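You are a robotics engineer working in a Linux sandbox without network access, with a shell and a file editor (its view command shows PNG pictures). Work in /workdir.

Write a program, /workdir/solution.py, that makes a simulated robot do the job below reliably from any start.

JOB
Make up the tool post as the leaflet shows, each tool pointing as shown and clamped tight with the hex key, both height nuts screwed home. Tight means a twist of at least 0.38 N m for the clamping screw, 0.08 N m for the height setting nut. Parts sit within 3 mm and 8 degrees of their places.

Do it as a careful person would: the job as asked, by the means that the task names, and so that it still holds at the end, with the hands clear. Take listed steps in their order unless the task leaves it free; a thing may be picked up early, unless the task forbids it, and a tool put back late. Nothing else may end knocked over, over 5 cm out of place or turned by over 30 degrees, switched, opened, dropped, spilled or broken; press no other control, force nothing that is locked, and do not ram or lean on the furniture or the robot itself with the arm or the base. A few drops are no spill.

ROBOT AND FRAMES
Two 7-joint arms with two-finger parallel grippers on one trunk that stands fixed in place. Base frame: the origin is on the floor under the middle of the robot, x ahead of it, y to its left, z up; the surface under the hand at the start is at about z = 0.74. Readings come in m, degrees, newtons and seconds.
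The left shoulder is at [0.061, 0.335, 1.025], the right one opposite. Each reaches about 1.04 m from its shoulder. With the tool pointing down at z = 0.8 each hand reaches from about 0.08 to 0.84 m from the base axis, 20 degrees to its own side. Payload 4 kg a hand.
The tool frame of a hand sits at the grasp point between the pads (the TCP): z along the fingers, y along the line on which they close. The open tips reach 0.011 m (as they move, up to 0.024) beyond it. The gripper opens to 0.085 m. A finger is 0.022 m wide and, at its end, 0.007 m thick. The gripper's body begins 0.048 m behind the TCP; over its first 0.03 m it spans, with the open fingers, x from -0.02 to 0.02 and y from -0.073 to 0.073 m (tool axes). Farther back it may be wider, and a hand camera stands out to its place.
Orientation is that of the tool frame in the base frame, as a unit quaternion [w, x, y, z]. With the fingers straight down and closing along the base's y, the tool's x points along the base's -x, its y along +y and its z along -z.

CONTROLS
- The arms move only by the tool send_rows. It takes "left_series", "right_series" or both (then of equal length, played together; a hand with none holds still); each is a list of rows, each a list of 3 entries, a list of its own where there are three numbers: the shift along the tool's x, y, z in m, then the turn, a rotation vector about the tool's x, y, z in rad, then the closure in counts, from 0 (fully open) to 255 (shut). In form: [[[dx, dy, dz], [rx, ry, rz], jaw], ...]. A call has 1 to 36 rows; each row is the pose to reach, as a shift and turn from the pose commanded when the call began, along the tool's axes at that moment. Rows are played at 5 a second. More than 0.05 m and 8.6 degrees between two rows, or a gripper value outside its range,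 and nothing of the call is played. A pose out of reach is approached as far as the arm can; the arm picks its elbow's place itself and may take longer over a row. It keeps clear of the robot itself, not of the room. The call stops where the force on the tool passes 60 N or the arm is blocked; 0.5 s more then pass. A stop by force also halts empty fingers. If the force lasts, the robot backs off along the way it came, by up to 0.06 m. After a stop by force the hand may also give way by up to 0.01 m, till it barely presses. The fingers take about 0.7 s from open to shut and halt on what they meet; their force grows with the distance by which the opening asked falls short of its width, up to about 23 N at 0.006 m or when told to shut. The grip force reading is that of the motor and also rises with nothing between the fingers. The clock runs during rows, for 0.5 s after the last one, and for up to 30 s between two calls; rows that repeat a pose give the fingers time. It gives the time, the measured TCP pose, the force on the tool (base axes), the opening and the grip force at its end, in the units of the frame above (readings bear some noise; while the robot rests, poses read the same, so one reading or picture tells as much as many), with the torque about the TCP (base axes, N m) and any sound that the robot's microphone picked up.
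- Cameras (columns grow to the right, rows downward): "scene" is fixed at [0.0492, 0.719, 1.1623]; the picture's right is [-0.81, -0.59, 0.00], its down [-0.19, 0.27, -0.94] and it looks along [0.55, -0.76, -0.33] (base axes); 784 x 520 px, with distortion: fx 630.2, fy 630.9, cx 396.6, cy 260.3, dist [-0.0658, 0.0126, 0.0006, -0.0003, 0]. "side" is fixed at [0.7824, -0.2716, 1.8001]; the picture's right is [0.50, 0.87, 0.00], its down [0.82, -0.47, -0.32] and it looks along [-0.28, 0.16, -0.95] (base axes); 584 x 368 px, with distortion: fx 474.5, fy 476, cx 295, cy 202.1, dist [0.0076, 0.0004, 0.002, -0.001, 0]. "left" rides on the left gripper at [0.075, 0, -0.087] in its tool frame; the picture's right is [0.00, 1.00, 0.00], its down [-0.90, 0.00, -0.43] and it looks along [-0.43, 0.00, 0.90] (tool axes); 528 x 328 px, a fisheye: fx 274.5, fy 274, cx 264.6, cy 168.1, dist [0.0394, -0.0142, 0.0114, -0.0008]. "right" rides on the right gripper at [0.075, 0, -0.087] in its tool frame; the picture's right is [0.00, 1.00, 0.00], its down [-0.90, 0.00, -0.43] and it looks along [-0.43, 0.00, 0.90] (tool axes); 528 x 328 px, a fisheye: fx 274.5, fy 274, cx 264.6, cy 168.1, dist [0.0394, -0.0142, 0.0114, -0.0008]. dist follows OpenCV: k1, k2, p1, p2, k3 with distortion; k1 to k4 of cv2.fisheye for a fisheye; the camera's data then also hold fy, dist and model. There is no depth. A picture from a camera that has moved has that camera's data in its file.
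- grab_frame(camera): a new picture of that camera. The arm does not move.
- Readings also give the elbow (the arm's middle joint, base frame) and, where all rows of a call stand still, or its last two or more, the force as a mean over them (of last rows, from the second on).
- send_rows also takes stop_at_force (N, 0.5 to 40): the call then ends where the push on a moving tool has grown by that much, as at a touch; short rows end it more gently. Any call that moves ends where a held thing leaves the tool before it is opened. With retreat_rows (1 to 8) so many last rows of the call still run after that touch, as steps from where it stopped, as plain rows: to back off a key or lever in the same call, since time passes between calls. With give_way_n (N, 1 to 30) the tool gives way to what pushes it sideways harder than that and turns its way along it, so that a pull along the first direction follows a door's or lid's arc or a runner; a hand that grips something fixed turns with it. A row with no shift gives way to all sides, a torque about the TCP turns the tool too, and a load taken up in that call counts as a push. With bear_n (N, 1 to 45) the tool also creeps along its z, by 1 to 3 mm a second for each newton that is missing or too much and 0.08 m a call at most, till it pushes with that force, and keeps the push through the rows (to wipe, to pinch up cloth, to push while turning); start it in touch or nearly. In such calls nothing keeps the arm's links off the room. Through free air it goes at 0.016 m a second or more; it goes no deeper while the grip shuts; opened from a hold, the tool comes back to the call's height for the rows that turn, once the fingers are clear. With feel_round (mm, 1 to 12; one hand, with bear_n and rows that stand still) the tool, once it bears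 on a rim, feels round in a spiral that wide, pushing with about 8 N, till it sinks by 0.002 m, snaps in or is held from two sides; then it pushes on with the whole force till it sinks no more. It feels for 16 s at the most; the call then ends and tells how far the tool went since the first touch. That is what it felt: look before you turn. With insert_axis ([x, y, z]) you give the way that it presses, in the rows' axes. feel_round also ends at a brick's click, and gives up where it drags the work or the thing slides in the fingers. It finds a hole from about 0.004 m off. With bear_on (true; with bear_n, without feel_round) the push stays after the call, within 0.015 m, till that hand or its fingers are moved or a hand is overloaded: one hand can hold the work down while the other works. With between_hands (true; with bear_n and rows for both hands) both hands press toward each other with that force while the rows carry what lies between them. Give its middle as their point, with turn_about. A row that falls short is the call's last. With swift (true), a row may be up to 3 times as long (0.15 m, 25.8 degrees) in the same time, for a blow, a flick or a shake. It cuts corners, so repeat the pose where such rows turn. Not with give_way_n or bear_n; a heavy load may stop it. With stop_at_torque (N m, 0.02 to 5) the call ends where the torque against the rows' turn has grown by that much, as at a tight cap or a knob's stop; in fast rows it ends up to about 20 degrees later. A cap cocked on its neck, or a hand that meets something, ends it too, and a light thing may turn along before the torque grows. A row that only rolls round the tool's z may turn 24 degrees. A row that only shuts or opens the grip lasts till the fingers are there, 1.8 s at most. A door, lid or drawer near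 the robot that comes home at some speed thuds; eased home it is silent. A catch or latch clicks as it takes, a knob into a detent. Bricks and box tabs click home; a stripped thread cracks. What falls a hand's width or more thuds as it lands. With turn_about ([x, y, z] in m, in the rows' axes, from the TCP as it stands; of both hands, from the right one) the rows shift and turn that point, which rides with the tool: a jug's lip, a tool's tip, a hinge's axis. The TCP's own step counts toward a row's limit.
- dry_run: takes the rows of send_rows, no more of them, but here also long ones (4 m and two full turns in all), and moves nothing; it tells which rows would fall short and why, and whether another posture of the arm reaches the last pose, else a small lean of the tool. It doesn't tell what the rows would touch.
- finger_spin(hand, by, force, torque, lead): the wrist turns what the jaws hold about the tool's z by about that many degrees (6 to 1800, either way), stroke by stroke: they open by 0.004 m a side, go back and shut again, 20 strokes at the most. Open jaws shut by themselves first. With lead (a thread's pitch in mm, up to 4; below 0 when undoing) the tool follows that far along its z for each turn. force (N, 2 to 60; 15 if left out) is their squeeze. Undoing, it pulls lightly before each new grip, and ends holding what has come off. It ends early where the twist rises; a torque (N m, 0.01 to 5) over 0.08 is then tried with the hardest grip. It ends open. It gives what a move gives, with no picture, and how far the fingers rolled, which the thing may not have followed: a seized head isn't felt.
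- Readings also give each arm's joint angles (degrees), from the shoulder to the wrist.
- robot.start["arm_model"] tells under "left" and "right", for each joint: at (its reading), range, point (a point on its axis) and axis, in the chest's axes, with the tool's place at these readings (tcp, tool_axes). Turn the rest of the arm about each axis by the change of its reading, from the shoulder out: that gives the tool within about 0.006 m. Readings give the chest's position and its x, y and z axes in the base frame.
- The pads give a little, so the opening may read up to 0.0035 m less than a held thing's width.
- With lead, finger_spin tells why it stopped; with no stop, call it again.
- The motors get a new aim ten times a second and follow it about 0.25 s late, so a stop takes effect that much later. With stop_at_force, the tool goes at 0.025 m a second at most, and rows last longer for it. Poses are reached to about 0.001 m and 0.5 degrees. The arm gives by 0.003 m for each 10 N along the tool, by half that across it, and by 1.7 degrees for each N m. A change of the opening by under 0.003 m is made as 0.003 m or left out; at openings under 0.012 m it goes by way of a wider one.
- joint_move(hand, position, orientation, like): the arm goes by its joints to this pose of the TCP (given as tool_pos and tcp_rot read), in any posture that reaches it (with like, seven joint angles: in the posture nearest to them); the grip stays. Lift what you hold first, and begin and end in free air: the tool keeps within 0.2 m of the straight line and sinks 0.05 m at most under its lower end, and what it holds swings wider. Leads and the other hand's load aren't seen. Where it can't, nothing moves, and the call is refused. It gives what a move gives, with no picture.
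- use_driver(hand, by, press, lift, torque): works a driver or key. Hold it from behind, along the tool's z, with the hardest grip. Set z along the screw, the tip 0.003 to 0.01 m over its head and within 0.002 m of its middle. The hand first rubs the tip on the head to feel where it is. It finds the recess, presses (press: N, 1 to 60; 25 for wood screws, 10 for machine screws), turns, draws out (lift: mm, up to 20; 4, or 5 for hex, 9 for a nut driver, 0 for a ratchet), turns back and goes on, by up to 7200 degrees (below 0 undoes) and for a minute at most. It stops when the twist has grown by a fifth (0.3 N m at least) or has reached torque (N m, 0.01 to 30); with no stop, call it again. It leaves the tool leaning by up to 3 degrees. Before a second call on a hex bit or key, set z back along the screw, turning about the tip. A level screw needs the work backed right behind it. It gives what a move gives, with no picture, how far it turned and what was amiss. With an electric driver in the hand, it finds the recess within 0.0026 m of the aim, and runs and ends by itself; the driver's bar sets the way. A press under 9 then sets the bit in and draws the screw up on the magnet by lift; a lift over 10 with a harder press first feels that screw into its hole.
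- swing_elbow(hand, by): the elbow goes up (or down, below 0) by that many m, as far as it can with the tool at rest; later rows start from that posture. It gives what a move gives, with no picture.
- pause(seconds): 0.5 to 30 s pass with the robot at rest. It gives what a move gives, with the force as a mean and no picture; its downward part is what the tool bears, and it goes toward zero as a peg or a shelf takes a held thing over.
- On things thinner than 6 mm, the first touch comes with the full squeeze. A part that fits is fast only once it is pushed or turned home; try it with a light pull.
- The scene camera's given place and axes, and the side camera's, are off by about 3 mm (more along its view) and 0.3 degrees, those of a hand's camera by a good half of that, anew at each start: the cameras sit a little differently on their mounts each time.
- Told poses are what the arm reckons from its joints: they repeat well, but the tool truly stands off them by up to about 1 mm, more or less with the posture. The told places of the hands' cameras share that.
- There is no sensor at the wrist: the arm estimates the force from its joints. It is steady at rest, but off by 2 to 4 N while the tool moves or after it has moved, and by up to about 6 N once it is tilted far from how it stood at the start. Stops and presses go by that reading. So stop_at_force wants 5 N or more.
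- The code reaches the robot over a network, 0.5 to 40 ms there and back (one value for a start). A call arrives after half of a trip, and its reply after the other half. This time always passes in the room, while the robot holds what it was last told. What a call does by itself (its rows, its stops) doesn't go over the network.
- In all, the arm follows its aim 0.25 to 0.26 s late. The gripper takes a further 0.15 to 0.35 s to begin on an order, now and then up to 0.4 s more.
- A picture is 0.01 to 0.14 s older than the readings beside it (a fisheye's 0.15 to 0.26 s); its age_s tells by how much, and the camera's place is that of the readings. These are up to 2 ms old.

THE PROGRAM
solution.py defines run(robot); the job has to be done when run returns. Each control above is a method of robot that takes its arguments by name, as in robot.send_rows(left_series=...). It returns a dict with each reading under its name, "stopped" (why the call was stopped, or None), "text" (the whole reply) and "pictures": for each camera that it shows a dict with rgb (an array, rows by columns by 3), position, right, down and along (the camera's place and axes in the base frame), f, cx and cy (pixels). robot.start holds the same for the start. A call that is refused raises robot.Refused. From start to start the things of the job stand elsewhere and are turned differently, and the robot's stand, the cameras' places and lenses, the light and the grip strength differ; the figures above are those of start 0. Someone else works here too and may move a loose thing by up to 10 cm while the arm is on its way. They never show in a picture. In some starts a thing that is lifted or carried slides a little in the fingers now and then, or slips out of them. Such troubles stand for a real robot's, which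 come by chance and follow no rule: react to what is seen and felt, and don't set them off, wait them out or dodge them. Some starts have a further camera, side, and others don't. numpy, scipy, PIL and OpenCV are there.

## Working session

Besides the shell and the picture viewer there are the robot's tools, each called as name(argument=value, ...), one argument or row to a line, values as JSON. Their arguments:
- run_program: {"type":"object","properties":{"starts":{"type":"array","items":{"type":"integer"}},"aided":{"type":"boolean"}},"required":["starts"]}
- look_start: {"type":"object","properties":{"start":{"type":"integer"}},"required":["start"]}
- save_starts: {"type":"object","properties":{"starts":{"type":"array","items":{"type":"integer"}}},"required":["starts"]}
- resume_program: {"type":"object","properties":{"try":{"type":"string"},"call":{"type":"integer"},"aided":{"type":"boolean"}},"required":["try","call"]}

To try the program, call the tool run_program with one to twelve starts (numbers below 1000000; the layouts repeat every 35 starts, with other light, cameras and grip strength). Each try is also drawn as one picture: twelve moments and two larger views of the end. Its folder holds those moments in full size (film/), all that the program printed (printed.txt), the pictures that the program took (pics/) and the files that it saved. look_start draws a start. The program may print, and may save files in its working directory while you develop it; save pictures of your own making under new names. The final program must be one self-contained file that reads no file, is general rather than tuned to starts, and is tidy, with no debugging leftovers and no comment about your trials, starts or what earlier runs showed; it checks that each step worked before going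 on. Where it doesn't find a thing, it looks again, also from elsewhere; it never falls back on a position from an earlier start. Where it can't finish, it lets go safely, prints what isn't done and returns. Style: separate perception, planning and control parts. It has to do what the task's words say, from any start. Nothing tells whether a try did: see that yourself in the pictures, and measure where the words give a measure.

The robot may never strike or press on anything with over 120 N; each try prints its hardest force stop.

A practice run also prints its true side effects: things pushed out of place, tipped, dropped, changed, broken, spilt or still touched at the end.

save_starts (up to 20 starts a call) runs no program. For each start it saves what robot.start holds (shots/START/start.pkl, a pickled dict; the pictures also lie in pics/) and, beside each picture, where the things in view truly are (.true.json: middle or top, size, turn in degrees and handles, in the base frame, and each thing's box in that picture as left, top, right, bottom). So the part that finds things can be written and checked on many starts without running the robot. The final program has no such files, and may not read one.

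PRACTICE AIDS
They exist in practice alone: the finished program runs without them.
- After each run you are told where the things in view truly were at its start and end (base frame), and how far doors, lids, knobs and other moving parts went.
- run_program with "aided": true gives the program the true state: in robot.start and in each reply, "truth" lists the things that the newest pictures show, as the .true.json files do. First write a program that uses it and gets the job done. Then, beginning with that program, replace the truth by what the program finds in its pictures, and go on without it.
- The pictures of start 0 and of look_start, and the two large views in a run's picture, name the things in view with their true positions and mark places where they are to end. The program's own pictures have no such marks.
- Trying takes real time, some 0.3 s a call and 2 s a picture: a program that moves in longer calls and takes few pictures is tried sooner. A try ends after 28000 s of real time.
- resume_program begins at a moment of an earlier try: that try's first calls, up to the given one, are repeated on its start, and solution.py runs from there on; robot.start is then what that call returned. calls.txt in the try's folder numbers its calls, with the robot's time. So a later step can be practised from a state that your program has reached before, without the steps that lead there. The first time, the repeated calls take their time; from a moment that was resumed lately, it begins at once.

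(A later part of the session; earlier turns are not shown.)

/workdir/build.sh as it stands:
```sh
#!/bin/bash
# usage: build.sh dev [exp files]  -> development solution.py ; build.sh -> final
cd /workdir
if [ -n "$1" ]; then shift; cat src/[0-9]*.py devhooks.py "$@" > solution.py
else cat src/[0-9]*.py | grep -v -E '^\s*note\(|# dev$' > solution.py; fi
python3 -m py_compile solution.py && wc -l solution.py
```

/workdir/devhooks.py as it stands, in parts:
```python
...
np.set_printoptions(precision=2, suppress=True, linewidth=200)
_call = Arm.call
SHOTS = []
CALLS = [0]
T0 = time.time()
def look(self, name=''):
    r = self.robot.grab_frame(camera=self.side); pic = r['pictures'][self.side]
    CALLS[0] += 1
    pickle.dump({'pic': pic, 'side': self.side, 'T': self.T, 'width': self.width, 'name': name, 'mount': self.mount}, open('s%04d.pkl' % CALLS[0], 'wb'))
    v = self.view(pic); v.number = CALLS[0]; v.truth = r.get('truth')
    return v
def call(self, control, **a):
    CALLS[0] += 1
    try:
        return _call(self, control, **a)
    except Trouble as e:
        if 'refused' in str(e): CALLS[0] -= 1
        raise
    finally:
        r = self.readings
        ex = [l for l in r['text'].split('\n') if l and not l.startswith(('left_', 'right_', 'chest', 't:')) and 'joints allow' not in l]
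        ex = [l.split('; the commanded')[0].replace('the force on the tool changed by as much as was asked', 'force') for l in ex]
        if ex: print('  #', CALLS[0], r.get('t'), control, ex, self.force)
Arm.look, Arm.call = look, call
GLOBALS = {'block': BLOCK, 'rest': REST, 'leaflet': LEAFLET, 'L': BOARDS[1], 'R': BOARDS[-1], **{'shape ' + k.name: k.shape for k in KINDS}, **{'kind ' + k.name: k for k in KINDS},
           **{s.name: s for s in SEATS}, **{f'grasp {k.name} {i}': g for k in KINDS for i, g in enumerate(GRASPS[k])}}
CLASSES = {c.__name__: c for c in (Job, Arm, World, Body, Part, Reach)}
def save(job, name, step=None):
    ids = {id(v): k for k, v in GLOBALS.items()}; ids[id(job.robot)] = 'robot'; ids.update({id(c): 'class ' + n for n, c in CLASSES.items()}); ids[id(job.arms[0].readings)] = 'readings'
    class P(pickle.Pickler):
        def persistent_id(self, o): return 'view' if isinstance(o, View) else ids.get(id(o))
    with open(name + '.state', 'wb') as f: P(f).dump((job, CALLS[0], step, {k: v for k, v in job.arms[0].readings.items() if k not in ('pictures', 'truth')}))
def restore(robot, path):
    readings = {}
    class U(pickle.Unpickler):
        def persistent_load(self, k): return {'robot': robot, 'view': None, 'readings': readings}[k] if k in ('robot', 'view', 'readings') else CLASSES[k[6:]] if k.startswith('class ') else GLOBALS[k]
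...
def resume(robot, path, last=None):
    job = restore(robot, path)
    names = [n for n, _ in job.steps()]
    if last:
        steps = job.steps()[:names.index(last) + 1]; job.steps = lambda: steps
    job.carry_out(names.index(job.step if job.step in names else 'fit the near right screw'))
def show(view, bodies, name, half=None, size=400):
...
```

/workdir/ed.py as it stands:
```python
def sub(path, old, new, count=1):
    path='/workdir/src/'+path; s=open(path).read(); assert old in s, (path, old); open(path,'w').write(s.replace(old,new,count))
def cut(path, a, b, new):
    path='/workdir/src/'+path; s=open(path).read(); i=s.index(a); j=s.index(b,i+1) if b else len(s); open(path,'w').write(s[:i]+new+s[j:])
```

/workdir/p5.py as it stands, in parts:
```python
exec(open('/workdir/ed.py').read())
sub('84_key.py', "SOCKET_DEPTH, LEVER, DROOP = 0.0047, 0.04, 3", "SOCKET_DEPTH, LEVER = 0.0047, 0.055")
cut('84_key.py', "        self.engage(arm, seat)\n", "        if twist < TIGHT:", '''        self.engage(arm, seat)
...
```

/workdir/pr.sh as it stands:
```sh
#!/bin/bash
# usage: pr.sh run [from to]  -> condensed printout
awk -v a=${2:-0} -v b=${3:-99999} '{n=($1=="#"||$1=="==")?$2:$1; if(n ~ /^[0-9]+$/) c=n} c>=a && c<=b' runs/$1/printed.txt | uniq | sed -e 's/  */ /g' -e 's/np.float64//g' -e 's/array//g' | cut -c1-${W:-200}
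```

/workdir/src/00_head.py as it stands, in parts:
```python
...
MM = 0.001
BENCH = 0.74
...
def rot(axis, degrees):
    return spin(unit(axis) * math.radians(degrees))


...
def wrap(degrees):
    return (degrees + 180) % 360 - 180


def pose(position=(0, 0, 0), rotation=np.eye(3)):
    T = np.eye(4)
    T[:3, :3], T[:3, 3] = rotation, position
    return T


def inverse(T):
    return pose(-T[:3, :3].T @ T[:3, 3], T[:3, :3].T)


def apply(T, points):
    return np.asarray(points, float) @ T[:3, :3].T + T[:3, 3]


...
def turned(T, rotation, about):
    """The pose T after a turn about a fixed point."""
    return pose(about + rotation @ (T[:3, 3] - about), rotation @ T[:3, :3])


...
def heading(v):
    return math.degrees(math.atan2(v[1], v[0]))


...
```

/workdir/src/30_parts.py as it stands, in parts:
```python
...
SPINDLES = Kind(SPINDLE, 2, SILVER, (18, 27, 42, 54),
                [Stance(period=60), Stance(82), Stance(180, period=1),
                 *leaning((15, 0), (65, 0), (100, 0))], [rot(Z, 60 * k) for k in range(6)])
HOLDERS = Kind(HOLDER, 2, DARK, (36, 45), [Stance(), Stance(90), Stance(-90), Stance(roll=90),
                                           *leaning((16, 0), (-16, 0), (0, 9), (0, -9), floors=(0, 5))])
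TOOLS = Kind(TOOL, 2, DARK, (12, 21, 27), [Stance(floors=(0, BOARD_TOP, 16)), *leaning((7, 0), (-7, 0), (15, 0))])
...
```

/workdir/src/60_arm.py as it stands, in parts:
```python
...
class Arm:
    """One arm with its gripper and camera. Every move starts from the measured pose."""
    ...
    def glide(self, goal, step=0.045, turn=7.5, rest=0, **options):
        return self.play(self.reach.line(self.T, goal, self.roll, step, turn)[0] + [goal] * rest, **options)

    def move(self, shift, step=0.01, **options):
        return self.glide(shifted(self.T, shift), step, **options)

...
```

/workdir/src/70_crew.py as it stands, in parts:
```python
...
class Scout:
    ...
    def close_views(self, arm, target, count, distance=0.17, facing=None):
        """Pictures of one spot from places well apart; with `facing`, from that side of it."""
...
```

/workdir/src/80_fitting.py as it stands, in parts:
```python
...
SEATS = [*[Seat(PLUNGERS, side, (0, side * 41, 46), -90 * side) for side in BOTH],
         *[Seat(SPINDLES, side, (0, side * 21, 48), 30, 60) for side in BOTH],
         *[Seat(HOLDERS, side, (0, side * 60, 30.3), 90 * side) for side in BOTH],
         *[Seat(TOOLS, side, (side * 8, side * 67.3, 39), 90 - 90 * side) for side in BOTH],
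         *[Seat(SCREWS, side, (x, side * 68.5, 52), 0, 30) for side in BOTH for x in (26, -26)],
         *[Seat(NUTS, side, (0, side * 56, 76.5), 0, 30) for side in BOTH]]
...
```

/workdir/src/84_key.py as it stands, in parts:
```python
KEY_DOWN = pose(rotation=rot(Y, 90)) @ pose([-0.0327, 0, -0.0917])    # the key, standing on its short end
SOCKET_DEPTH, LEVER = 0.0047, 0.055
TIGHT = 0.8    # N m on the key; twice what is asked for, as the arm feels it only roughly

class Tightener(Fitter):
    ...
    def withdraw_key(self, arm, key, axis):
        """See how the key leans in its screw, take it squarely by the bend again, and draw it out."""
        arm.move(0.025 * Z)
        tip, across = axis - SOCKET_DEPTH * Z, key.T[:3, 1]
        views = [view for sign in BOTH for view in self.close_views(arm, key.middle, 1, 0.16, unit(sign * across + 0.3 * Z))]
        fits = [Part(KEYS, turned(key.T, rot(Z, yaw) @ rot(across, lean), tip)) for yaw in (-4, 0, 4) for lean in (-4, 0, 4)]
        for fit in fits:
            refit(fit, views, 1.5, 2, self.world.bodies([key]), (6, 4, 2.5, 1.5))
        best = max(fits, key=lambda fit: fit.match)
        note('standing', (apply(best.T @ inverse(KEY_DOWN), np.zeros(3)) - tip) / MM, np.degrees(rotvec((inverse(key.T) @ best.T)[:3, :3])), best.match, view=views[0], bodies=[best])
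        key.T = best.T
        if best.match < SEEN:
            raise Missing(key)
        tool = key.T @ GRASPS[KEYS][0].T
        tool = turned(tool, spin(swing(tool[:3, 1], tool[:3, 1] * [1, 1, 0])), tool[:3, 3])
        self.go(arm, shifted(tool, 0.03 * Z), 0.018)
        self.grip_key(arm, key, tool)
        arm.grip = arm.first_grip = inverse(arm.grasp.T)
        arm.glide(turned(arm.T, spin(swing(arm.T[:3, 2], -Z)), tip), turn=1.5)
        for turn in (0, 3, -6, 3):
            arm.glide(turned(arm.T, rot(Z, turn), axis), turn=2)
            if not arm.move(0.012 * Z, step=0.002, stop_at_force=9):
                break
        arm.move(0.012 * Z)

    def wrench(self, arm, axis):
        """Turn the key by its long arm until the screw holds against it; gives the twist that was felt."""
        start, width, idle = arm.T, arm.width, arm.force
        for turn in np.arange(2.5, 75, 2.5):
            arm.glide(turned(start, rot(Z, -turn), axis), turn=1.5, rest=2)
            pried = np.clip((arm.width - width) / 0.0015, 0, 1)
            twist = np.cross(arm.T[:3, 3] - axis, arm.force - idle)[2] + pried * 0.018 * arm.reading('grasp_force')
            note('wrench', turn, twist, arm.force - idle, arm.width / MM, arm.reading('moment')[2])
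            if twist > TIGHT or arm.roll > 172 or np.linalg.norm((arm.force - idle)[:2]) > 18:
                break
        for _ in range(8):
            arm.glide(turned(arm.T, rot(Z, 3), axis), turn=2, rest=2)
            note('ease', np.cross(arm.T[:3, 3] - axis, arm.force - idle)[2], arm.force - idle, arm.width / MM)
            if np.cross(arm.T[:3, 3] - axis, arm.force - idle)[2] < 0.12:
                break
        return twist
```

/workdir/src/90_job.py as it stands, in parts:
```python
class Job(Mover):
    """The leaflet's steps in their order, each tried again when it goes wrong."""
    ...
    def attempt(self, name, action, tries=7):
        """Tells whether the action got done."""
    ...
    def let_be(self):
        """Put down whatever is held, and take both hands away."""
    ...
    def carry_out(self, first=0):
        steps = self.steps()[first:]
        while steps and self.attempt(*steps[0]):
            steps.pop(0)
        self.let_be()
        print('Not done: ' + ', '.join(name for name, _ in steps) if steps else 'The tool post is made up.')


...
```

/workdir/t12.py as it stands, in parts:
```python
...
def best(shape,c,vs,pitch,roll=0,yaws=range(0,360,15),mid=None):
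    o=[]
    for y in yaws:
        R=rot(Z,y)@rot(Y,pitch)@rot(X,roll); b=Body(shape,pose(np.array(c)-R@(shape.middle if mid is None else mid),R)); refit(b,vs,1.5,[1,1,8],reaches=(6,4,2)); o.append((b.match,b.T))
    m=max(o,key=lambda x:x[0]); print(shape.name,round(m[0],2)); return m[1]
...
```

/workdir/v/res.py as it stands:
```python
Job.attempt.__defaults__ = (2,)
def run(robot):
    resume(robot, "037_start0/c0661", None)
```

View /workdir/runs/038_start0/film.png

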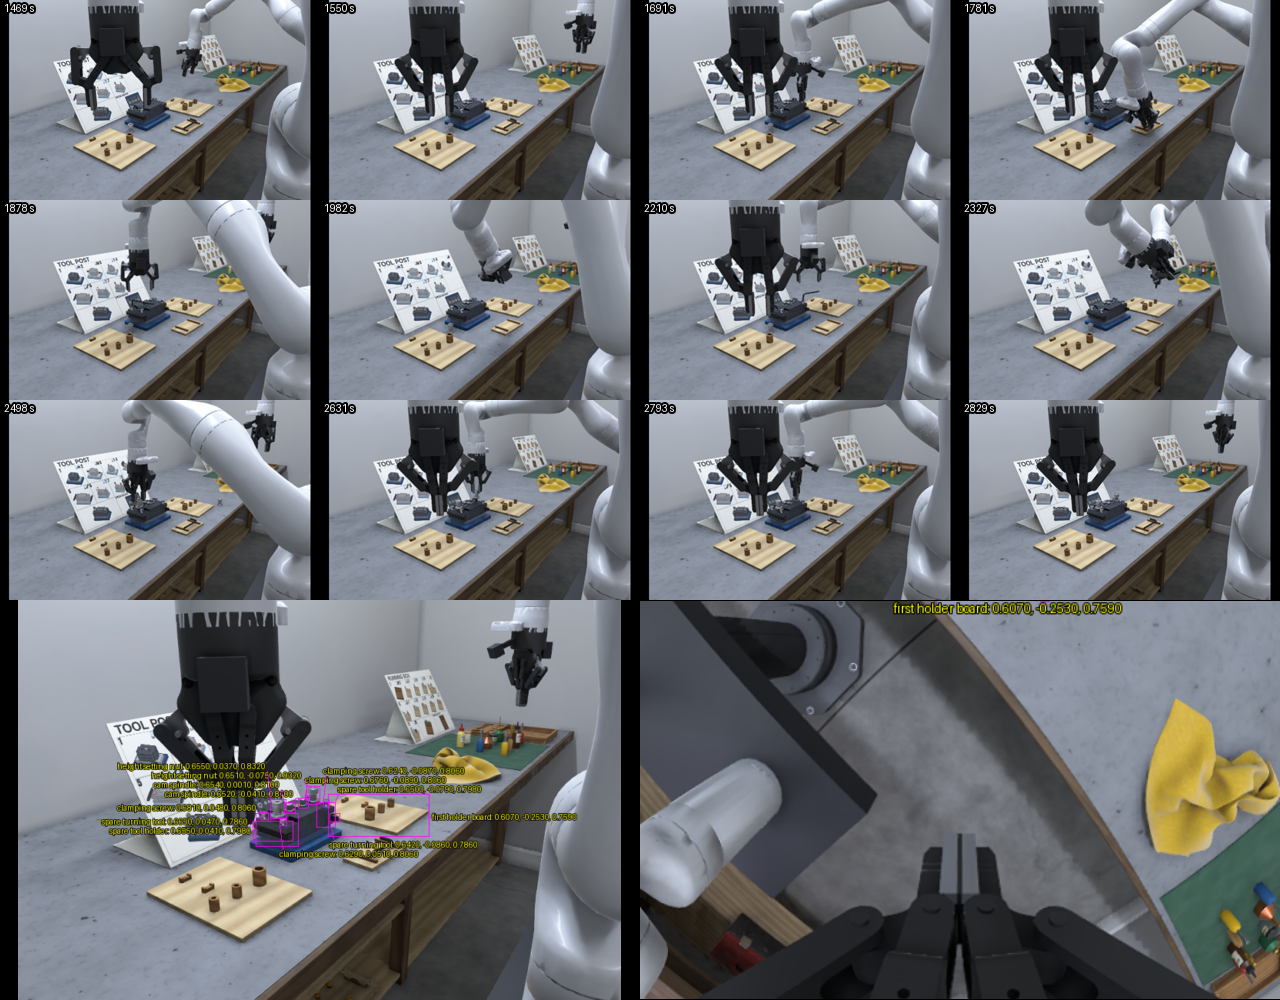

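```bash
cd /workdir && ls runs/038_start0 | grep -v -E '\.(jpg|pkl|state)$'; ls runs/038_start0/film runs/038_start0/pics | tail -30; tail -3 runs/038_start0/calls.txt | cut -c1-300; du -sh runs; df -h . | tail -1
```

```text
calls.txt
film
film.png
pics
printed.txt
solution.py
877_right.json
877_right.png
883_left.json
883_left.png
887_left.json
887_left.png
893_right.json
893_right.png
895_right.json
895_right.png
902_right.json
902_right.png
907_right.json
907_right.png
935_right.json
935_right.png
938_right.json
938_right.png
949_right.json
949_right.png
976_right.json
976_right.png
979_right.json
979_right.png
991_right.json
991_right.png
994_right.json
994_right.png
997_right.json
997_right.png
1084 2825.1 s send_rows
1085 2828.0 s send_rows
1086 2829.1 s send_rows
1.3G	runs
/dev/vda        252G  2.9G   79G   4% /
```

```bash
cd /workdir && cat > p6.py <<'EOF'
exec(open('/workdir/ed.py').read())
sub('84_key.py', "TIGHT = 0.8    # N m on the key; twice what is asked for, as the arm feels it only roughly", "TIGHT = 0.7    # N m on the key; well over what is asked for, as the arm feels it only roughly")
sub('84_key.py', "for turn in np.arange(2.5, 75, 2.5):", "for turn in range(2, 76, 2):")
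sub('84_key.py', "        key.T = best.T\n", "        key.T, tip = best.T, apply(best.T @ inverse(KEY_DOWN), np.zeros(3))\n")
sub('84_key.py', "rot(across, lean), tip)) for yaw in (-4, 0, 4) for lean in (-4, 0, 4)]", "rot(across, lean), tip)) for yaw in (-6, 0, 6) for lean in (0, -4)]")
sub('84_key.py', "arm.glide(turned(arm.T, rot(Z, turn), axis), turn=2)\n            if not arm.move(0.012", "arm.glide(turned(arm.T, rot(Z, turn), tip), turn=2)\n            if not arm.move(0.012")
s=open('devhooks.py').read()
s=s.replace("_call = Arm.call\n","""_call = Arm.call
import builtins
LOG = None
def print(*a, **k):
    global LOG
    if 'dev.py' in __import__('sys').argv[0] or __import__('os').getcwd() == '/workdir': return builtins.print(*a, **k)
    LOG = LOG or open('log.txt', 'w')
    k['flush'] = True; builtins.print(*a, **k, file=LOG)
    if isinstance(a[0], str) and not a[0].startswith((' ', '==')): builtins.print(CALLS[0], *[str(v)[:150] for v in a], flush=True)
def verdict(job):
    if job.world.home is None or 'truth' not in job.robot.start: return
    seen = {}
    for arm in job.arms:
        try: views = job.close_views(arm, job.world.block.middle, 1, 0.26)
        except Trouble: continue
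        for v in views:
            for t in v.truth or []: seen[t['name'], tuple(np.round(t['centre'], 2))] = t
    job.let_be()
    block = [t for t in seen.values() if 'block' in t['name']]
    spindles = [t for t in seen.values() if 'spindle' in t['name'] and abs(t['centre'][2] - 0.81) < 0.01]
    B = job.world.block.T
    if block: B = pose([*block[0]['centre'][:2], BENCH], B[:3, :3])
    elif len(spindles) == 2: B = pose([*np.mean([t['centre'][:2] for t in spindles], 0), BENCH], B[:3, :3])
    out = []
    for seat in SEATS[2:]:
        c = apply(B @ seat.T, seat.kind.shape.corners); c = (c.min(0) + c.max(0)) / 2
        ts = [t for t in seen.values() if seat.kind.name in t['name'] and ('holder' in t['name']) == (seat.kind is HOLDERS) and 'board' not in t['name']]
        t = min(ts, key=lambda t: np.linalg.norm(t['centre'] - c), default=None)
        if t is None: out.append(seat.name[4:] + ' unseen'); continue
        d = (t['centre'] - c) @ B[:3, :3] / MM
        turn = 0 if seat.kind.round else min(abs(wrap(t['yaw'] - heading((B @ T)[:3, 0]) - {TOOLS: 90}.get(seat.kind, 0))) for T in seat.poses) if seat.kind is not SPINDLES else abs((t['yaw'] - heading(B[:3, 0])) % 60 - 30)
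        if np.linalg.norm(d) > 2.2 or turn > 5 or t['tilt'] > 3: out.append('%s %s turn %d tilt %d' % (seat.name[4:], np.round(d, 1), turn, t['tilt']))
    print('VERDICT', 'fine' if not out else out, 'wall', round(time.time() - T0))
""")
s=s.replace("    job.carry_out(names.index(job.step if job.step in names else 'fit the near right screw'))","    job.carry_out(names.index(job.step))\n    if not last: verdict(job)")
open('devhooks.py','w').write(s)
EOF
python3 p6.py; cat > f.sh <<'EOF'
#!/bin/bash
# usage: f.sh [tries] -> dev build of the whole job
cd /workdir; printf 'Job.attempt.__defaults__ = (%s,)\ndef run(robot):\n    job = Job(robot)\n    job.carry_out()\n    verdict(job)\n' "${1:-4}" > v/res.py; ./build.sh dev v/res.py
EOF
chmod +x f.sh; sed -i 's#runs/$1/printed.txt#runs/$1/log.txt#' pr.sh; ./f.sh 4
```

```text
2680 solution.py
```

run_program(
  starts=[1,2,3,4,5,6,7,8,9,10,11,12],
  aided=true,
)

```text
start 1: the program did not end by itself; ended at 102 s after 76 calls; force stops 0; side effects: none; picture: runs/039_start1/film.png
truly, at the start (base frame, m): locking plunger middle [0.533, 0.098, 0.748], turned -109.0 degrees; cam spindle middle [0.704, -0.15, 0.762], turned 166.0 degrees; spare tool holder middle [0.649, -0.422, 0.768], turned 157.0 degrees; spare turning tool middle [0.749, -0.304, 0.746], turned -23.0 degrees; locking plunger middle [0.708, 0.161, 0.757], turned -17.0 degrees; cam spindle middle [0.635, 0.176, 0.771], turned 159.0 degrees; spare tool holder middle [0.438, 0.134, 0.768], turned -16.0 degrees; spare turning tool middle [0.492, 0.28, 0.755], turned -91.0 degrees; clamping screw middle [0.626, -0.216, 0.754], turned 159.0 degrees; clamping screw middle [0.612, -0.287, 0.754], turned -121.0 degrees; height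 setting nut middle [0.449, -0.239, 0.755], turned 147.0 degrees; clamping screw middle [0.599, 0.203, 0.754], turned -29.0 degrees; clamping screw middle [0.615, 0.277, 0.754], turned -40.0 degrees; height setting nut middle [0.692, 0.344, 0.752], turned -170.0 degrees; large hex key middle [0.462, -0.041, 0.759], turned -111.0 degrees; hex key rest middle [0.462, -0.041, 0.748], turned -111.0 degrees
truly, at the end (base frame, m): locking plunger middle [0.533, 0.098, 0.748], turned -109.0 degrees; cam spindle middle [0.704, -0.15, 0.762], turned 166.0 degrees; spare tool holder middle [0.649, -0.422, 0.768], turned 157.0 degrees; spare turning tool middle [0.749, -0.304, 0.746], turned -23.0 degrees; locking plunger middle [0.708, 0.161, 0.757], turned -17.0 degrees; cam spindle middle [0.635, 0.176, 0.771], turned 159.0 degrees; spare tool holder middle [0.438, 0.134, 0.768], turned -16.0 degrees; spare turning tool middle [0.492, 0.28, 0.755], turned -91.0 degrees; clamping screw middle [0.626, -0.216, 0.754], turned 159.0 degrees; clamping screw middle [0.612, -0.287, 0.754], turned -121.0 degrees; height setting nut middle [0.449, -0.239, 0.755], turned 147.0 degrees; clamping screw middle [0.599, 0.203, 0.754], turned -29.0 degrees; clamping screw middle [0.615, 0.277, 0.754], turned -40.0 degrees; height setting nut middle [0.692, 0.344, 0.752], turned -170.0 degrees; tool post block middle [0.655, -0.02, 0.781], turned -90.0 degrees; tool post leaflet middle [0.858, 0.015, 0.873], turned -95.0 degrees

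start 2: the program ran to its end; ended at 1132 s after 502 calls; force stops 0; side effects: none; picture: runs/039_start2/film.png
truly, at the start (base frame, m): locking plunger middle [0.528, -0.249, 0.757], turned 73.0 degrees; cam spindle middle [0.676, -0.327, 0.75], turned -90.0 degrees; spare tool holder middle [0.496, -0.087, 0.768], turned 83.0 degrees; spare turning tool middle [0.467, -0.183, 0.746], turned -13.0 degrees; locking plunger middle [0.54, 0.389, 0.748], turned 61.0 degrees; cam spindle middle [0.578, 0.232, 0.773], turned 5.0 degrees; spare tool holder middle [0.653, 0.199, 0.777], turned 50.0 degrees; spare turning tool middle [0.462, 0.17, 0.746], turned -121.0 degrees; clamping screw middle [0.58, -0.22, 0.765], turned -90.0 degrees; clamping screw middle [0.599, -0.284, 0.754], turned 21.0 degrees; height setting nut middle [0.534, 0.073, 0.755], turned -27.0 degrees; clamping screw middle [0.634, 0.299, 0.754], turned 13.0 degrees; clamping screw middle [0.583, 0.369, 0.745], turned 66.0 degrees; height setting nut middle [0.484, 0.413, 0.755], turned -77.0 degrees; second holder board middle [0.602, 0.261, 0.759], turned -97.0 degrees; large hex key middle [0.459, 0.053, 0.759], turned -87.0 degrees
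truly, at the end (base frame, m): locking plunger middle [0.655, -0.01, 0.793], turned -90.0 degrees; cam spindle middle [0.655, 0.01, 0.81], turned 90.0 degrees; spare tool holder middle [0.655, -0.029, 0.798], turned -90.0 degrees; spare turning tool middle [0.647, -0.036, 0.786], turned -90.0 degrees; locking plunger middle [0.655, 0.071, 0.793], turned 90.0 degrees; cam spindle middle [0.655, 0.051, 0.81], turned -30.0 degrees; spare tool holder middle [0.655, 0.091, 0.798], turned 89.0 degrees; spare turning tool middle [0.664, 0.099, 0.786], turned 88.0 degrees; clamping screw middle [0.58, -0.22, 0.765], turned -90.0 degrees; clamping screw middle [0.599, -0.284, 0.754], turned 21.0 degrees; height setting nut middle [0.534, 0.073, 0.755], turned -27.0 degrees; clamping screw middle [0.634, 0.299, 0.754], turned 13.0 degrees; clamping screw middle [0.681, 0.099, 0.806], turned -57.0 degrees; height setting nut middle [0.484, 0.413, 0.755], turned -77.0 degrees; yellow duster middle [0.568, -0.695, 0.759], its own corners [[0.672, -0.774, 0.756], [0.605, -0.677, 0.743], [0.565, -0.538, 0.741], [0.485, -0.783, 0.741]], 35% lying open; second holder board middle [0.602, 0.261, 0.759], turned -97.0 degrees
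359 fit the far left screw: a screw is not where it should be
385 fit the far left screw: a screw is not where it should be
439 fit the near left screw: there is no way to take hold of the screw
439 fit the near left screw: there is no way to take hold of the screw
439 fit the near left screw: there is no way to take hold of the screw
490 fit the near left screw: there is no way to take hold of the screw
492 Not done: fit the near left screw, fit the far right screw, fit the near right screw, tighten the far left screw, tighten the near left screw, tighten
502 VERDICT ['left tool [1.2 1.8 0.3] turn 2 tilt 0', 'near left screw [52.2  0.6 -0.3] turn 0 tilt 0', 'far right screw [  0.2 137.6  -0.3] turn 0 tilt 0', 'near wall 1680

start 3: the program ran to its end; ended at 1200 s after 536 calls; force stops 0; side effects: none; picture: runs/039_start3/film.png
truly, at the start (base frame, m): locking plunger middle [0.532, -0.022, 0.748], turned 33.0 degrees; cam spindle middle [0.597, 0.202, 0.762], turned -5.0 degrees; spare tool holder middle [0.431, -0.235, 0.768], turned -130.0 degrees; spare turning tool middle [0.65, -0.148, 0.755], turned -170.0 degrees; locking plunger middle [0.54, 0.033, 0.748], turned -126.0 degrees; cam spindle middle [0.622, 0.359, 0.771], turned -169.0 degrees; spare tool holder middle [0.675, 0.247, 0.777], turned 101.0 degrees; spare turning tool middle [0.531, 0.438, 0.746], turned 75.0 degrees; clamping screw middle [0.6, -0.125, 0.754], turned -28.0 degrees; clamping screw middle [0.563, -0.208, 0.754], turned -24.0 degrees; height setting nut middle [0.757, -0.283, 0.755], turned 79.0 degrees; clamping screw middle [0.58, 0.33, 0.765], turned -90.0 degrees; clamping screw middle [0.632, 0.439, 0.745], turned -101.0 degrees; height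 setting nut middle [0.428, 0.338, 0.755], turned -60.0 degrees; first holder board middle [0.606, -0.162, 0.759], turned -91.0 degrees; second holder board middle [0.605, 0.325, 0.759], turned -90.0 degrees
truly, at the end (base frame, m): locking plunger middle [0.655, 0.039, 0.793], turned -91.0 degrees; cam spindle middle [0.655, 0.059, 0.81], turned 30.0 degrees; spare tool holder middle [0.655, 0.02, 0.798], turned -90.0 degrees; spare turning tool middle [0.662, 0.147, 0.786], turned 90.0 degrees; locking plunger middle [0.655, 0.121, 0.793], turned -90.0 degrees; cam spindle middle [0.655, 0.101, 0.81], turned -150.0 degrees; spare tool holder middle [0.655, 0.14, 0.798], turned 91.0 degrees; spare turning tool middle [0.648, 0.012, 0.786], turned -89.0 degrees; clamping screw middle [0.6, -0.125, 0.754], turned -28.0 degrees; clamping screw middle [0.563, -0.208, 0.754], turned -24.0 degrees; height setting nut middle [0.757, -0.283, 0.755], turned 79.0 degrees; clamping screw middle [0.681, 0.149, 0.806], turned -71.0 degrees; clamping screw middle [0.632, 0.439, 0.745], turned -101.0 degrees; height setting nut middle [0.428, 0.338, 0.755], turned -60.0 degrees; yellow duster middle [0.568, -0.645, 0.759], its own corners [[0.671, -0.725, 0.756], [0.604, -0.627, 0.743], [0.565, -0.489, 0.741], [0.485, -0.734, 0.741]], 35% lying open; second holder board middle [0.605, 0.325, 0.759], turned -90.0 degrees
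278 fit the left tool: there is no free way for the hand
278 fit the left tool: there is no free way for the hand
278 fit the left tool: there is no free way for the hand
473 fit the near left screw: there is no way to take hold of the screw
473 fit the near left screw: there is no way to take hold of the screw
473 fit the near left screw: there is no way to take hold of the screw
524 fit the near left screw: there is no way to take hold of the screw
526 Not done: fit the near left screw, fit the far right screw, fit the near right screw, tighten the far left screw, tighten the near left screw, tighten
536 VERDICT ['near left screw [52.4  0.4 -0.2] turn 0 tilt 0', 'far right screw [  0.4 137.4  -0.2] turn 0 tilt 0', 'near right screw [ 52.4 137.4  -0.2] turn 0 t wall 1761

start 4: the simulator could not run this start; take another

start 5: the simulator could not run this start; take another

start 6: the program ran to its end; ended at 739 s after 405 calls; force stops 0; side effects: none; picture: runs/039_start6/film.png
truly, at the start (base frame, m): locking plunger middle [0.805, -0.119, 0.748], turned 136.0 degrees; cam spindle middle [0.564, -0.309, 0.771], turned 31.0 degrees; spare tool holder middle [0.682, -0.178, 0.777], turned 13.0 degrees; spare turning tool middle [0.569, -0.165, 0.754], turned 91.0 degrees; locking plunger middle [0.767, 0.105, 0.748], turned 170.0 degrees; cam spindle middle [0.63, 0.175, 0.773], turned -90.0 degrees; spare tool holder middle [0.56, 0.191, 0.777], turned 22.0 degrees; spare turning tool middle [0.756, 0.323, 0.746], turned 78.0 degrees; clamping screw middle [0.672, -0.244, 0.754], turned -1.0 degrees; clamping screw middle [0.593, -0.367, 0.745], turned -172.0 degrees; height setting nut middle [0.611, -0.062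, 0.755], turned -175.0 degrees; clamping screw middle [0.63, 0.23, 0.765], turned -90.0 degrees; clamping screw middle [0.64, 0.339, 0.745], turned 86.0 degrees; height setting nut middle [0.487, 0.156, 0.755], turned 45.0 degrees; first holder board middle [0.649, -0.256, 0.759], turned -89.0 degrees; large hex key middle [0.521, -0.021, 0.759], turned -64.0 degrees
truly, at the end (base frame, m): locking plunger middle [0.675, 0.021, 0.793], turned 89.0 degrees; cam spindle middle [0.564, -0.309, 0.771], turned 31.0 degrees; spare tool holder middle [0.682, -0.179, 0.777], turned 13.0 degrees; spare turning tool middle [0.569, -0.165, 0.754], turned 91.0 degrees; locking plunger middle [0.661, -0.117, 0.75], turned -59.0 degrees; cam spindle middle [0.63, 0.175, 0.773], turned -90.0 degrees; spare tool holder middle [0.56, 0.191, 0.777], turned 22.0 degrees; spare turning tool middle [0.756, 0.323, 0.746], turned 78.0 degrees; clamping screw middle [0.672, -0.244, 0.754], turned -1.0 degrees; clamping screw middle [0.593, -0.367, 0.745], turned -172.0 degrees; height setting nut middle [0.62, -0.421, 0.755], turned 136.0 degrees; clamping screw middle [0.63, 0.23, 0.765], turned -90.0 degrees; clamping screw middle [0.64, 0.339, 0.745], turned 86.0 degrees; height setting nut middle [0.487, 0.156, 0.755], turned 45.0 degrees
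152 draw the block within reach: the block did not come within reach
185 fit the left plunger: a plunger is not where it should be
239 fit the left plunger: a plunger is not where it should be
322 fit the right plunger: a plunger is not where it should be
340 fit the right plunger: there is no way to take hold of the plunger
340 fit the right plunger: there is no way to take hold of the plunger
393 fit the right plunger: there is no way to take hold of the plunger
395 Not done: fit the right plunger, fit the left spindle, fit the right spindle, fit the left holder, fit the right holder, fit the left tool, fit the ri
405 VERDICT ['left spindle [-47.9 173.3 -37.1] turn 0 tilt 0', 'right spindle [-47.9 215.3 -37.1] turn 0 tilt 0', 'left holder [-118.1  149.3  -20.8] turn 67 tilt wall 1412

start 7: the simulator could not run this start; take another

start 8: the simulator could not run this start; take another

start 9: the simulator could not run this start; take another

start 10: the program ran to its end; ended at 149 s after 108 calls; force stops 0; side effects: none; picture: runs/039_start10/film.png
truly, at the start (base frame, m): locking plunger middle [0.687, 0.152, 0.748], turned -160.0 degrees; cam spindle middle [0.527, -0.182, 0.762], turned -44.0 degrees; spare tool holder middle [0.687, -0.404, 0.768], turned 109.0 degrees; spare turning tool middle [0.606, -0.096, 0.746], turned 71.0 degrees; locking plunger middle [0.887, 0.347, 0.748], turned -8.0 degrees; cam spindle middle [0.639, 0.242, 0.773], turned 75.0 degrees; spare tool holder middle [0.775, 0.436, 0.768], turned 167.0 degrees; spare turning tool middle [0.488, 0.17, 0.746], turned -20.0 degrees; clamping screw middle [0.63, -0.22, 0.765], turned -90.0 degrees; clamping screw middle [0.63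, -0.27, 0.765], turned -90.0 degrees; height setting nut middle [0.482, -0.094, 0.755], turned 94.0 degrees; clamping screw middle [0.63, 0.28, 0.765], turned -90.0 degrees; clamping screw middle [0.63, 0.33, 0.765], turned -90.0 degrees; height setting nut middle [0.526, 0.363, 0.755], turned 25.0 degrees; large hex key middle [0.53, 0.023, 0.759], turned -64.0 degrees; hex key rest middle [0.53, 0.023, 0.748], turned -64.0 degrees
truly, at the end (base frame, m): locking plunger middle [0.687, 0.152, 0.748], turned -160.0 degrees; cam spindle middle [0.527, -0.182, 0.762], turned -44.0 degrees; spare tool holder middle [0.687, -0.404, 0.768], turned 109.0 degrees; spare turning tool middle [0.606, -0.096, 0.746], turned 71.0 degrees; locking plunger middle [0.887, 0.347, 0.748], turned -8.0 degrees; cam spindle middle [0.639, 0.242, 0.773], turned 75.0 degrees; spare tool holder middle [0.775, 0.436, 0.768], turned 167.0 degrees; spare turning tool middle [0.488, 0.17, 0.746], turned -20.0 degrees; clamping screw middle [0.63, -0.22, 0.765], turned -90.0 degrees; clamping screw middle [0.63, -0.27, 0.765], turned -90.0 degrees; height setting nut middle [0.482, -0.094, 0.755], turned 94.0 degrees; clamping screw middle [0.63, 0.28, 0.765], turned -90.0 degrees; clamping screw middle [0.63, 0.33, 0.765], turned -90.0 degrees; height setting nut middle [0.526, 0.363, 0.755], turned 25.0 degrees
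28 find the things: the hand did not get to its place
54 find the things: the hand did not get to its place
80 find the things: the hand did not get to its place
106 find the things: the hand did not get to its place
108 Not done: find the things, draw the block within reach, fit the left plunger, fit the right plunger, fit the left spindle, fit the right spindle, fit

start 11: the program ran to its end; ended at 1676 s after 625 calls; force stops 0; side effects: none; picture: runs/039_start11/film.png
truly, at the start (base frame, m): locking plunger middle [0.539, 0.056, 0.748], turned -2.0 degrees; cam spindle middle [0.562, -0.048, 0.762], turned -156.0 degrees; spare tool holder middle [0.446, -0.108, 0.768], turned -24.0 degrees; spare turning tool middle [0.669, -0.311, 0.753], turned -49.0 degrees; locking plunger middle [0.448, 0.337, 0.748], turned -116.0 degrees; cam spindle middle [0.58, 0.256, 0.771], turned -17.0 degrees; spare tool holder middle [0.45, 0.172, 0.768], turned 60.0 degrees; spare turning tool middle [0.57, 0.152, 0.746], turned 90.0 degrees; clamping screw middle [0.593, -0.194, 0.754], turned 111.0 degrees; clamping screw middle [0.606, -0.283, 0.754], turned 7.0 degrees; height setting nut middle [0.543, -0.097, 0.755], turned -107.0 degrees; clamping screw middle [0.621, 0.26, 0.754], turned -138.0 degrees; clamping screw middle [0.582, 0.438, 0.745], turned -124.0 degrees; height setting nut middle [0.433, 0.263, 0.755], turned -177.0 degrees; first holder board middle [0.605, -0.215, 0.759], turned -90.0 degrees; large hex key middle [0.464, 0.031, 0.759], turned -100.0 degrees
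truly, at the end (base frame, m): locking plunger middle [0.655, -0.01, 0.793], turned 90.0 degrees; cam spindle middle [0.655, 0.009, 0.81], turned -150.0 degrees; spare tool holder middle [0.655, -0.03, 0.798], turned -89.0 degrees; spare turning tool middle [0.647, -0.037, 0.786], turned -89.0 degrees; locking plunger middle [0.655, 0.071, 0.793], turned -90.0 degrees; cam spindle middle [0.655, 0.052, 0.81], turned -30.0 degrees; spare tool holder middle [0.655, 0.091, 0.798], turned 91.0 degrees; spare turning tool middle [0.663, 0.098, 0.786], turned 92.0 degrees; clamping screw middle [0.593, -0.194, 0.754], turned 111.0 degrees; clamping screw middle [0.681, -0.038, 0.806], turned -88.0 degrees; height setting nut middle [0.543, -0.097, 0.755], turned -107.0 degrees; clamping screw middle [0.681, 0.1, 0.806], turned 91.0 degrees; clamping screw middle [0.629, 0.099, 0.806], turned 90.0 degrees; height setting nut middle [0.433, 0.263, 0.755], turned -177.0 degrees; second holder board middle [0.605, 0.275, 0.759], turned -90.0 degrees; yellow duster middle [0.568, -0.695, 0.759], its own corners [[0.672, -0.774, 0.756], [0.605, -0.677, 0.743], [0.565, -0.538, 0.741], [0.485, -0.783, 0.741]], 35% lying open
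356 fit the far left screw: a screw is not where it should be
382 fit the far left screw: a screw is not where it should be
445 fit the near left screw: a screw is not where it should be
560 fit the near right screw: there is no way to take hold of the screw
560 fit the near right screw: there is no way to take hold of the screw
560 fit the near right screw: there is no way to take hold of the screw
613 fit the near right screw: there is no way to take hold of the screw
615 Not done: fit the near right screw, tighten the far left screw, tighten the near left screw, tighten the far right screw, tighten the near right screw
625 VERDICT ['near right screw [52.2  0.6 -0.2] turn 0 tilt 0', 'left nut [-111.6 -183.3  -77. ] turn 0 tilt 0', 'right nut [-111.6  -71.3  -77. ] turn 0 tilt 0'] wall 2159

start 12: the simulator could not run this start; take another
```

```bash
cd /workdir; ls; wc -l src/*; cat build.sh f.sh r.sh pr.sh; ls runs | tail -30
```

```text
__pycache__
build.sh
ctx.py
data.py
dev.py
devhooks.py
e1.py
e2.py
e3.py
e4.py
e5.py
e6.py
e7.py
e8.py
ed.py
ev.sh
exp.py
exp2.py
f.sh
mont.py
mountL0.pkl
mounts.pkl
p1.py
p2.py
p3.py
p4.py
p5.py
p6.py
pics
pk.py
pr.sh
r.sh
runs
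shapefit.py
shapes_dev.py
shots
solution.py
src
start0
t1.py
t10.py
t11.py
t12.py
t13.py
t2.py
t20.py
t21.py
t22.py
t23.py
t24.py
t3.py
t30.py
t31.py
t32.py
t33.py
t4.py
t5.py
t6.py
t7.py
t8.py
t9.py
v
xh.py
   100 src/00_head.py
   143 src/10_solids.py
   102 src/12_shapes.py
   237 src/20_view.py
    23 src/25_coarse.py
   167 src/27_relief.py
   268 src/30_parts.py
    87 src/35_world.py
    72 src/40_reach.py
    93 src/42_terrain.py
    68 src/44_grasps.py
   146 src/46_plan.py
   152 src/60_arm.py
   157 src/70_crew.py
   133 src/72_handling.py
   323 src/80_fitting.py
   135 src/84_key.py
    92 src/86_shove.py
    60 src/90_job.py
    80 src/base0.py
    50 src/cam.py
  2688 total
#!/bin/bash
# usage: build.sh dev [exp files]  -> development solution.py ; build.sh -> final
cd /workdir
if [ -n "$1" ]; then shift; cat src/[0-9]*.py devhooks.py "$@" > solution.py
else cat src/[0-9]*.py | grep -v -E '^\s*note\(|# dev$' > solution.py; fi
python3 -m py_compile solution.py && wc -l solution.py
#!/bin/bash
# usage: f.sh [tries] -> dev build of the whole job
cd /workdir; printf 'Job.attempt.__defaults__ = (%s,)\ndef run(robot):\n    job = Job(robot)\n    job.carry_out()\n    verdict(job)\n' "${1:-4}" > v/res.py; ./build.sh dev v/res.py
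#!/bin/bash
# usage: r.sh run/cNNNN ['last step'] [tries]
cd /workdir; printf 'Job.attempt.__defaults__ = (%s,)\ndef run(robot):\n    resume(robot, "%s", %s)\n' "${3:-2}" "$1" "$([ -n "$2" ] && echo "'$2'" || echo None)" > v/res.py; ./build.sh dev v/res.py
#!/bin/bash
# usage: pr.sh run [from to]  -> condensed printout
awk -v a=${2:-0} -v b=${3:-99999} '{n=($1=="#"||$1=="==")?$2:$1; if(n ~ /^[0-9]+$/) c=n} c>=a && c<=b' runs/$1/log.txt | uniq | sed -e 's/  */ /g' -e 's/np.float64//g' -e 's/array//g' | cut -c1-${W:-200}
022_start0
023_start0
024_start0
025_start0
026_start0
027_start0
028_start0
029_start0
030_start0
030_start22
031_start22
032_start0
033_start0
034_start0
035_start0
036_start0
037_start0
038_start0
039_start1
039_start10
039_start11
039_start12
039_start2
039_start3
039_start4
039_start5
039_start6
039_start7
039_start8
039_start9
```

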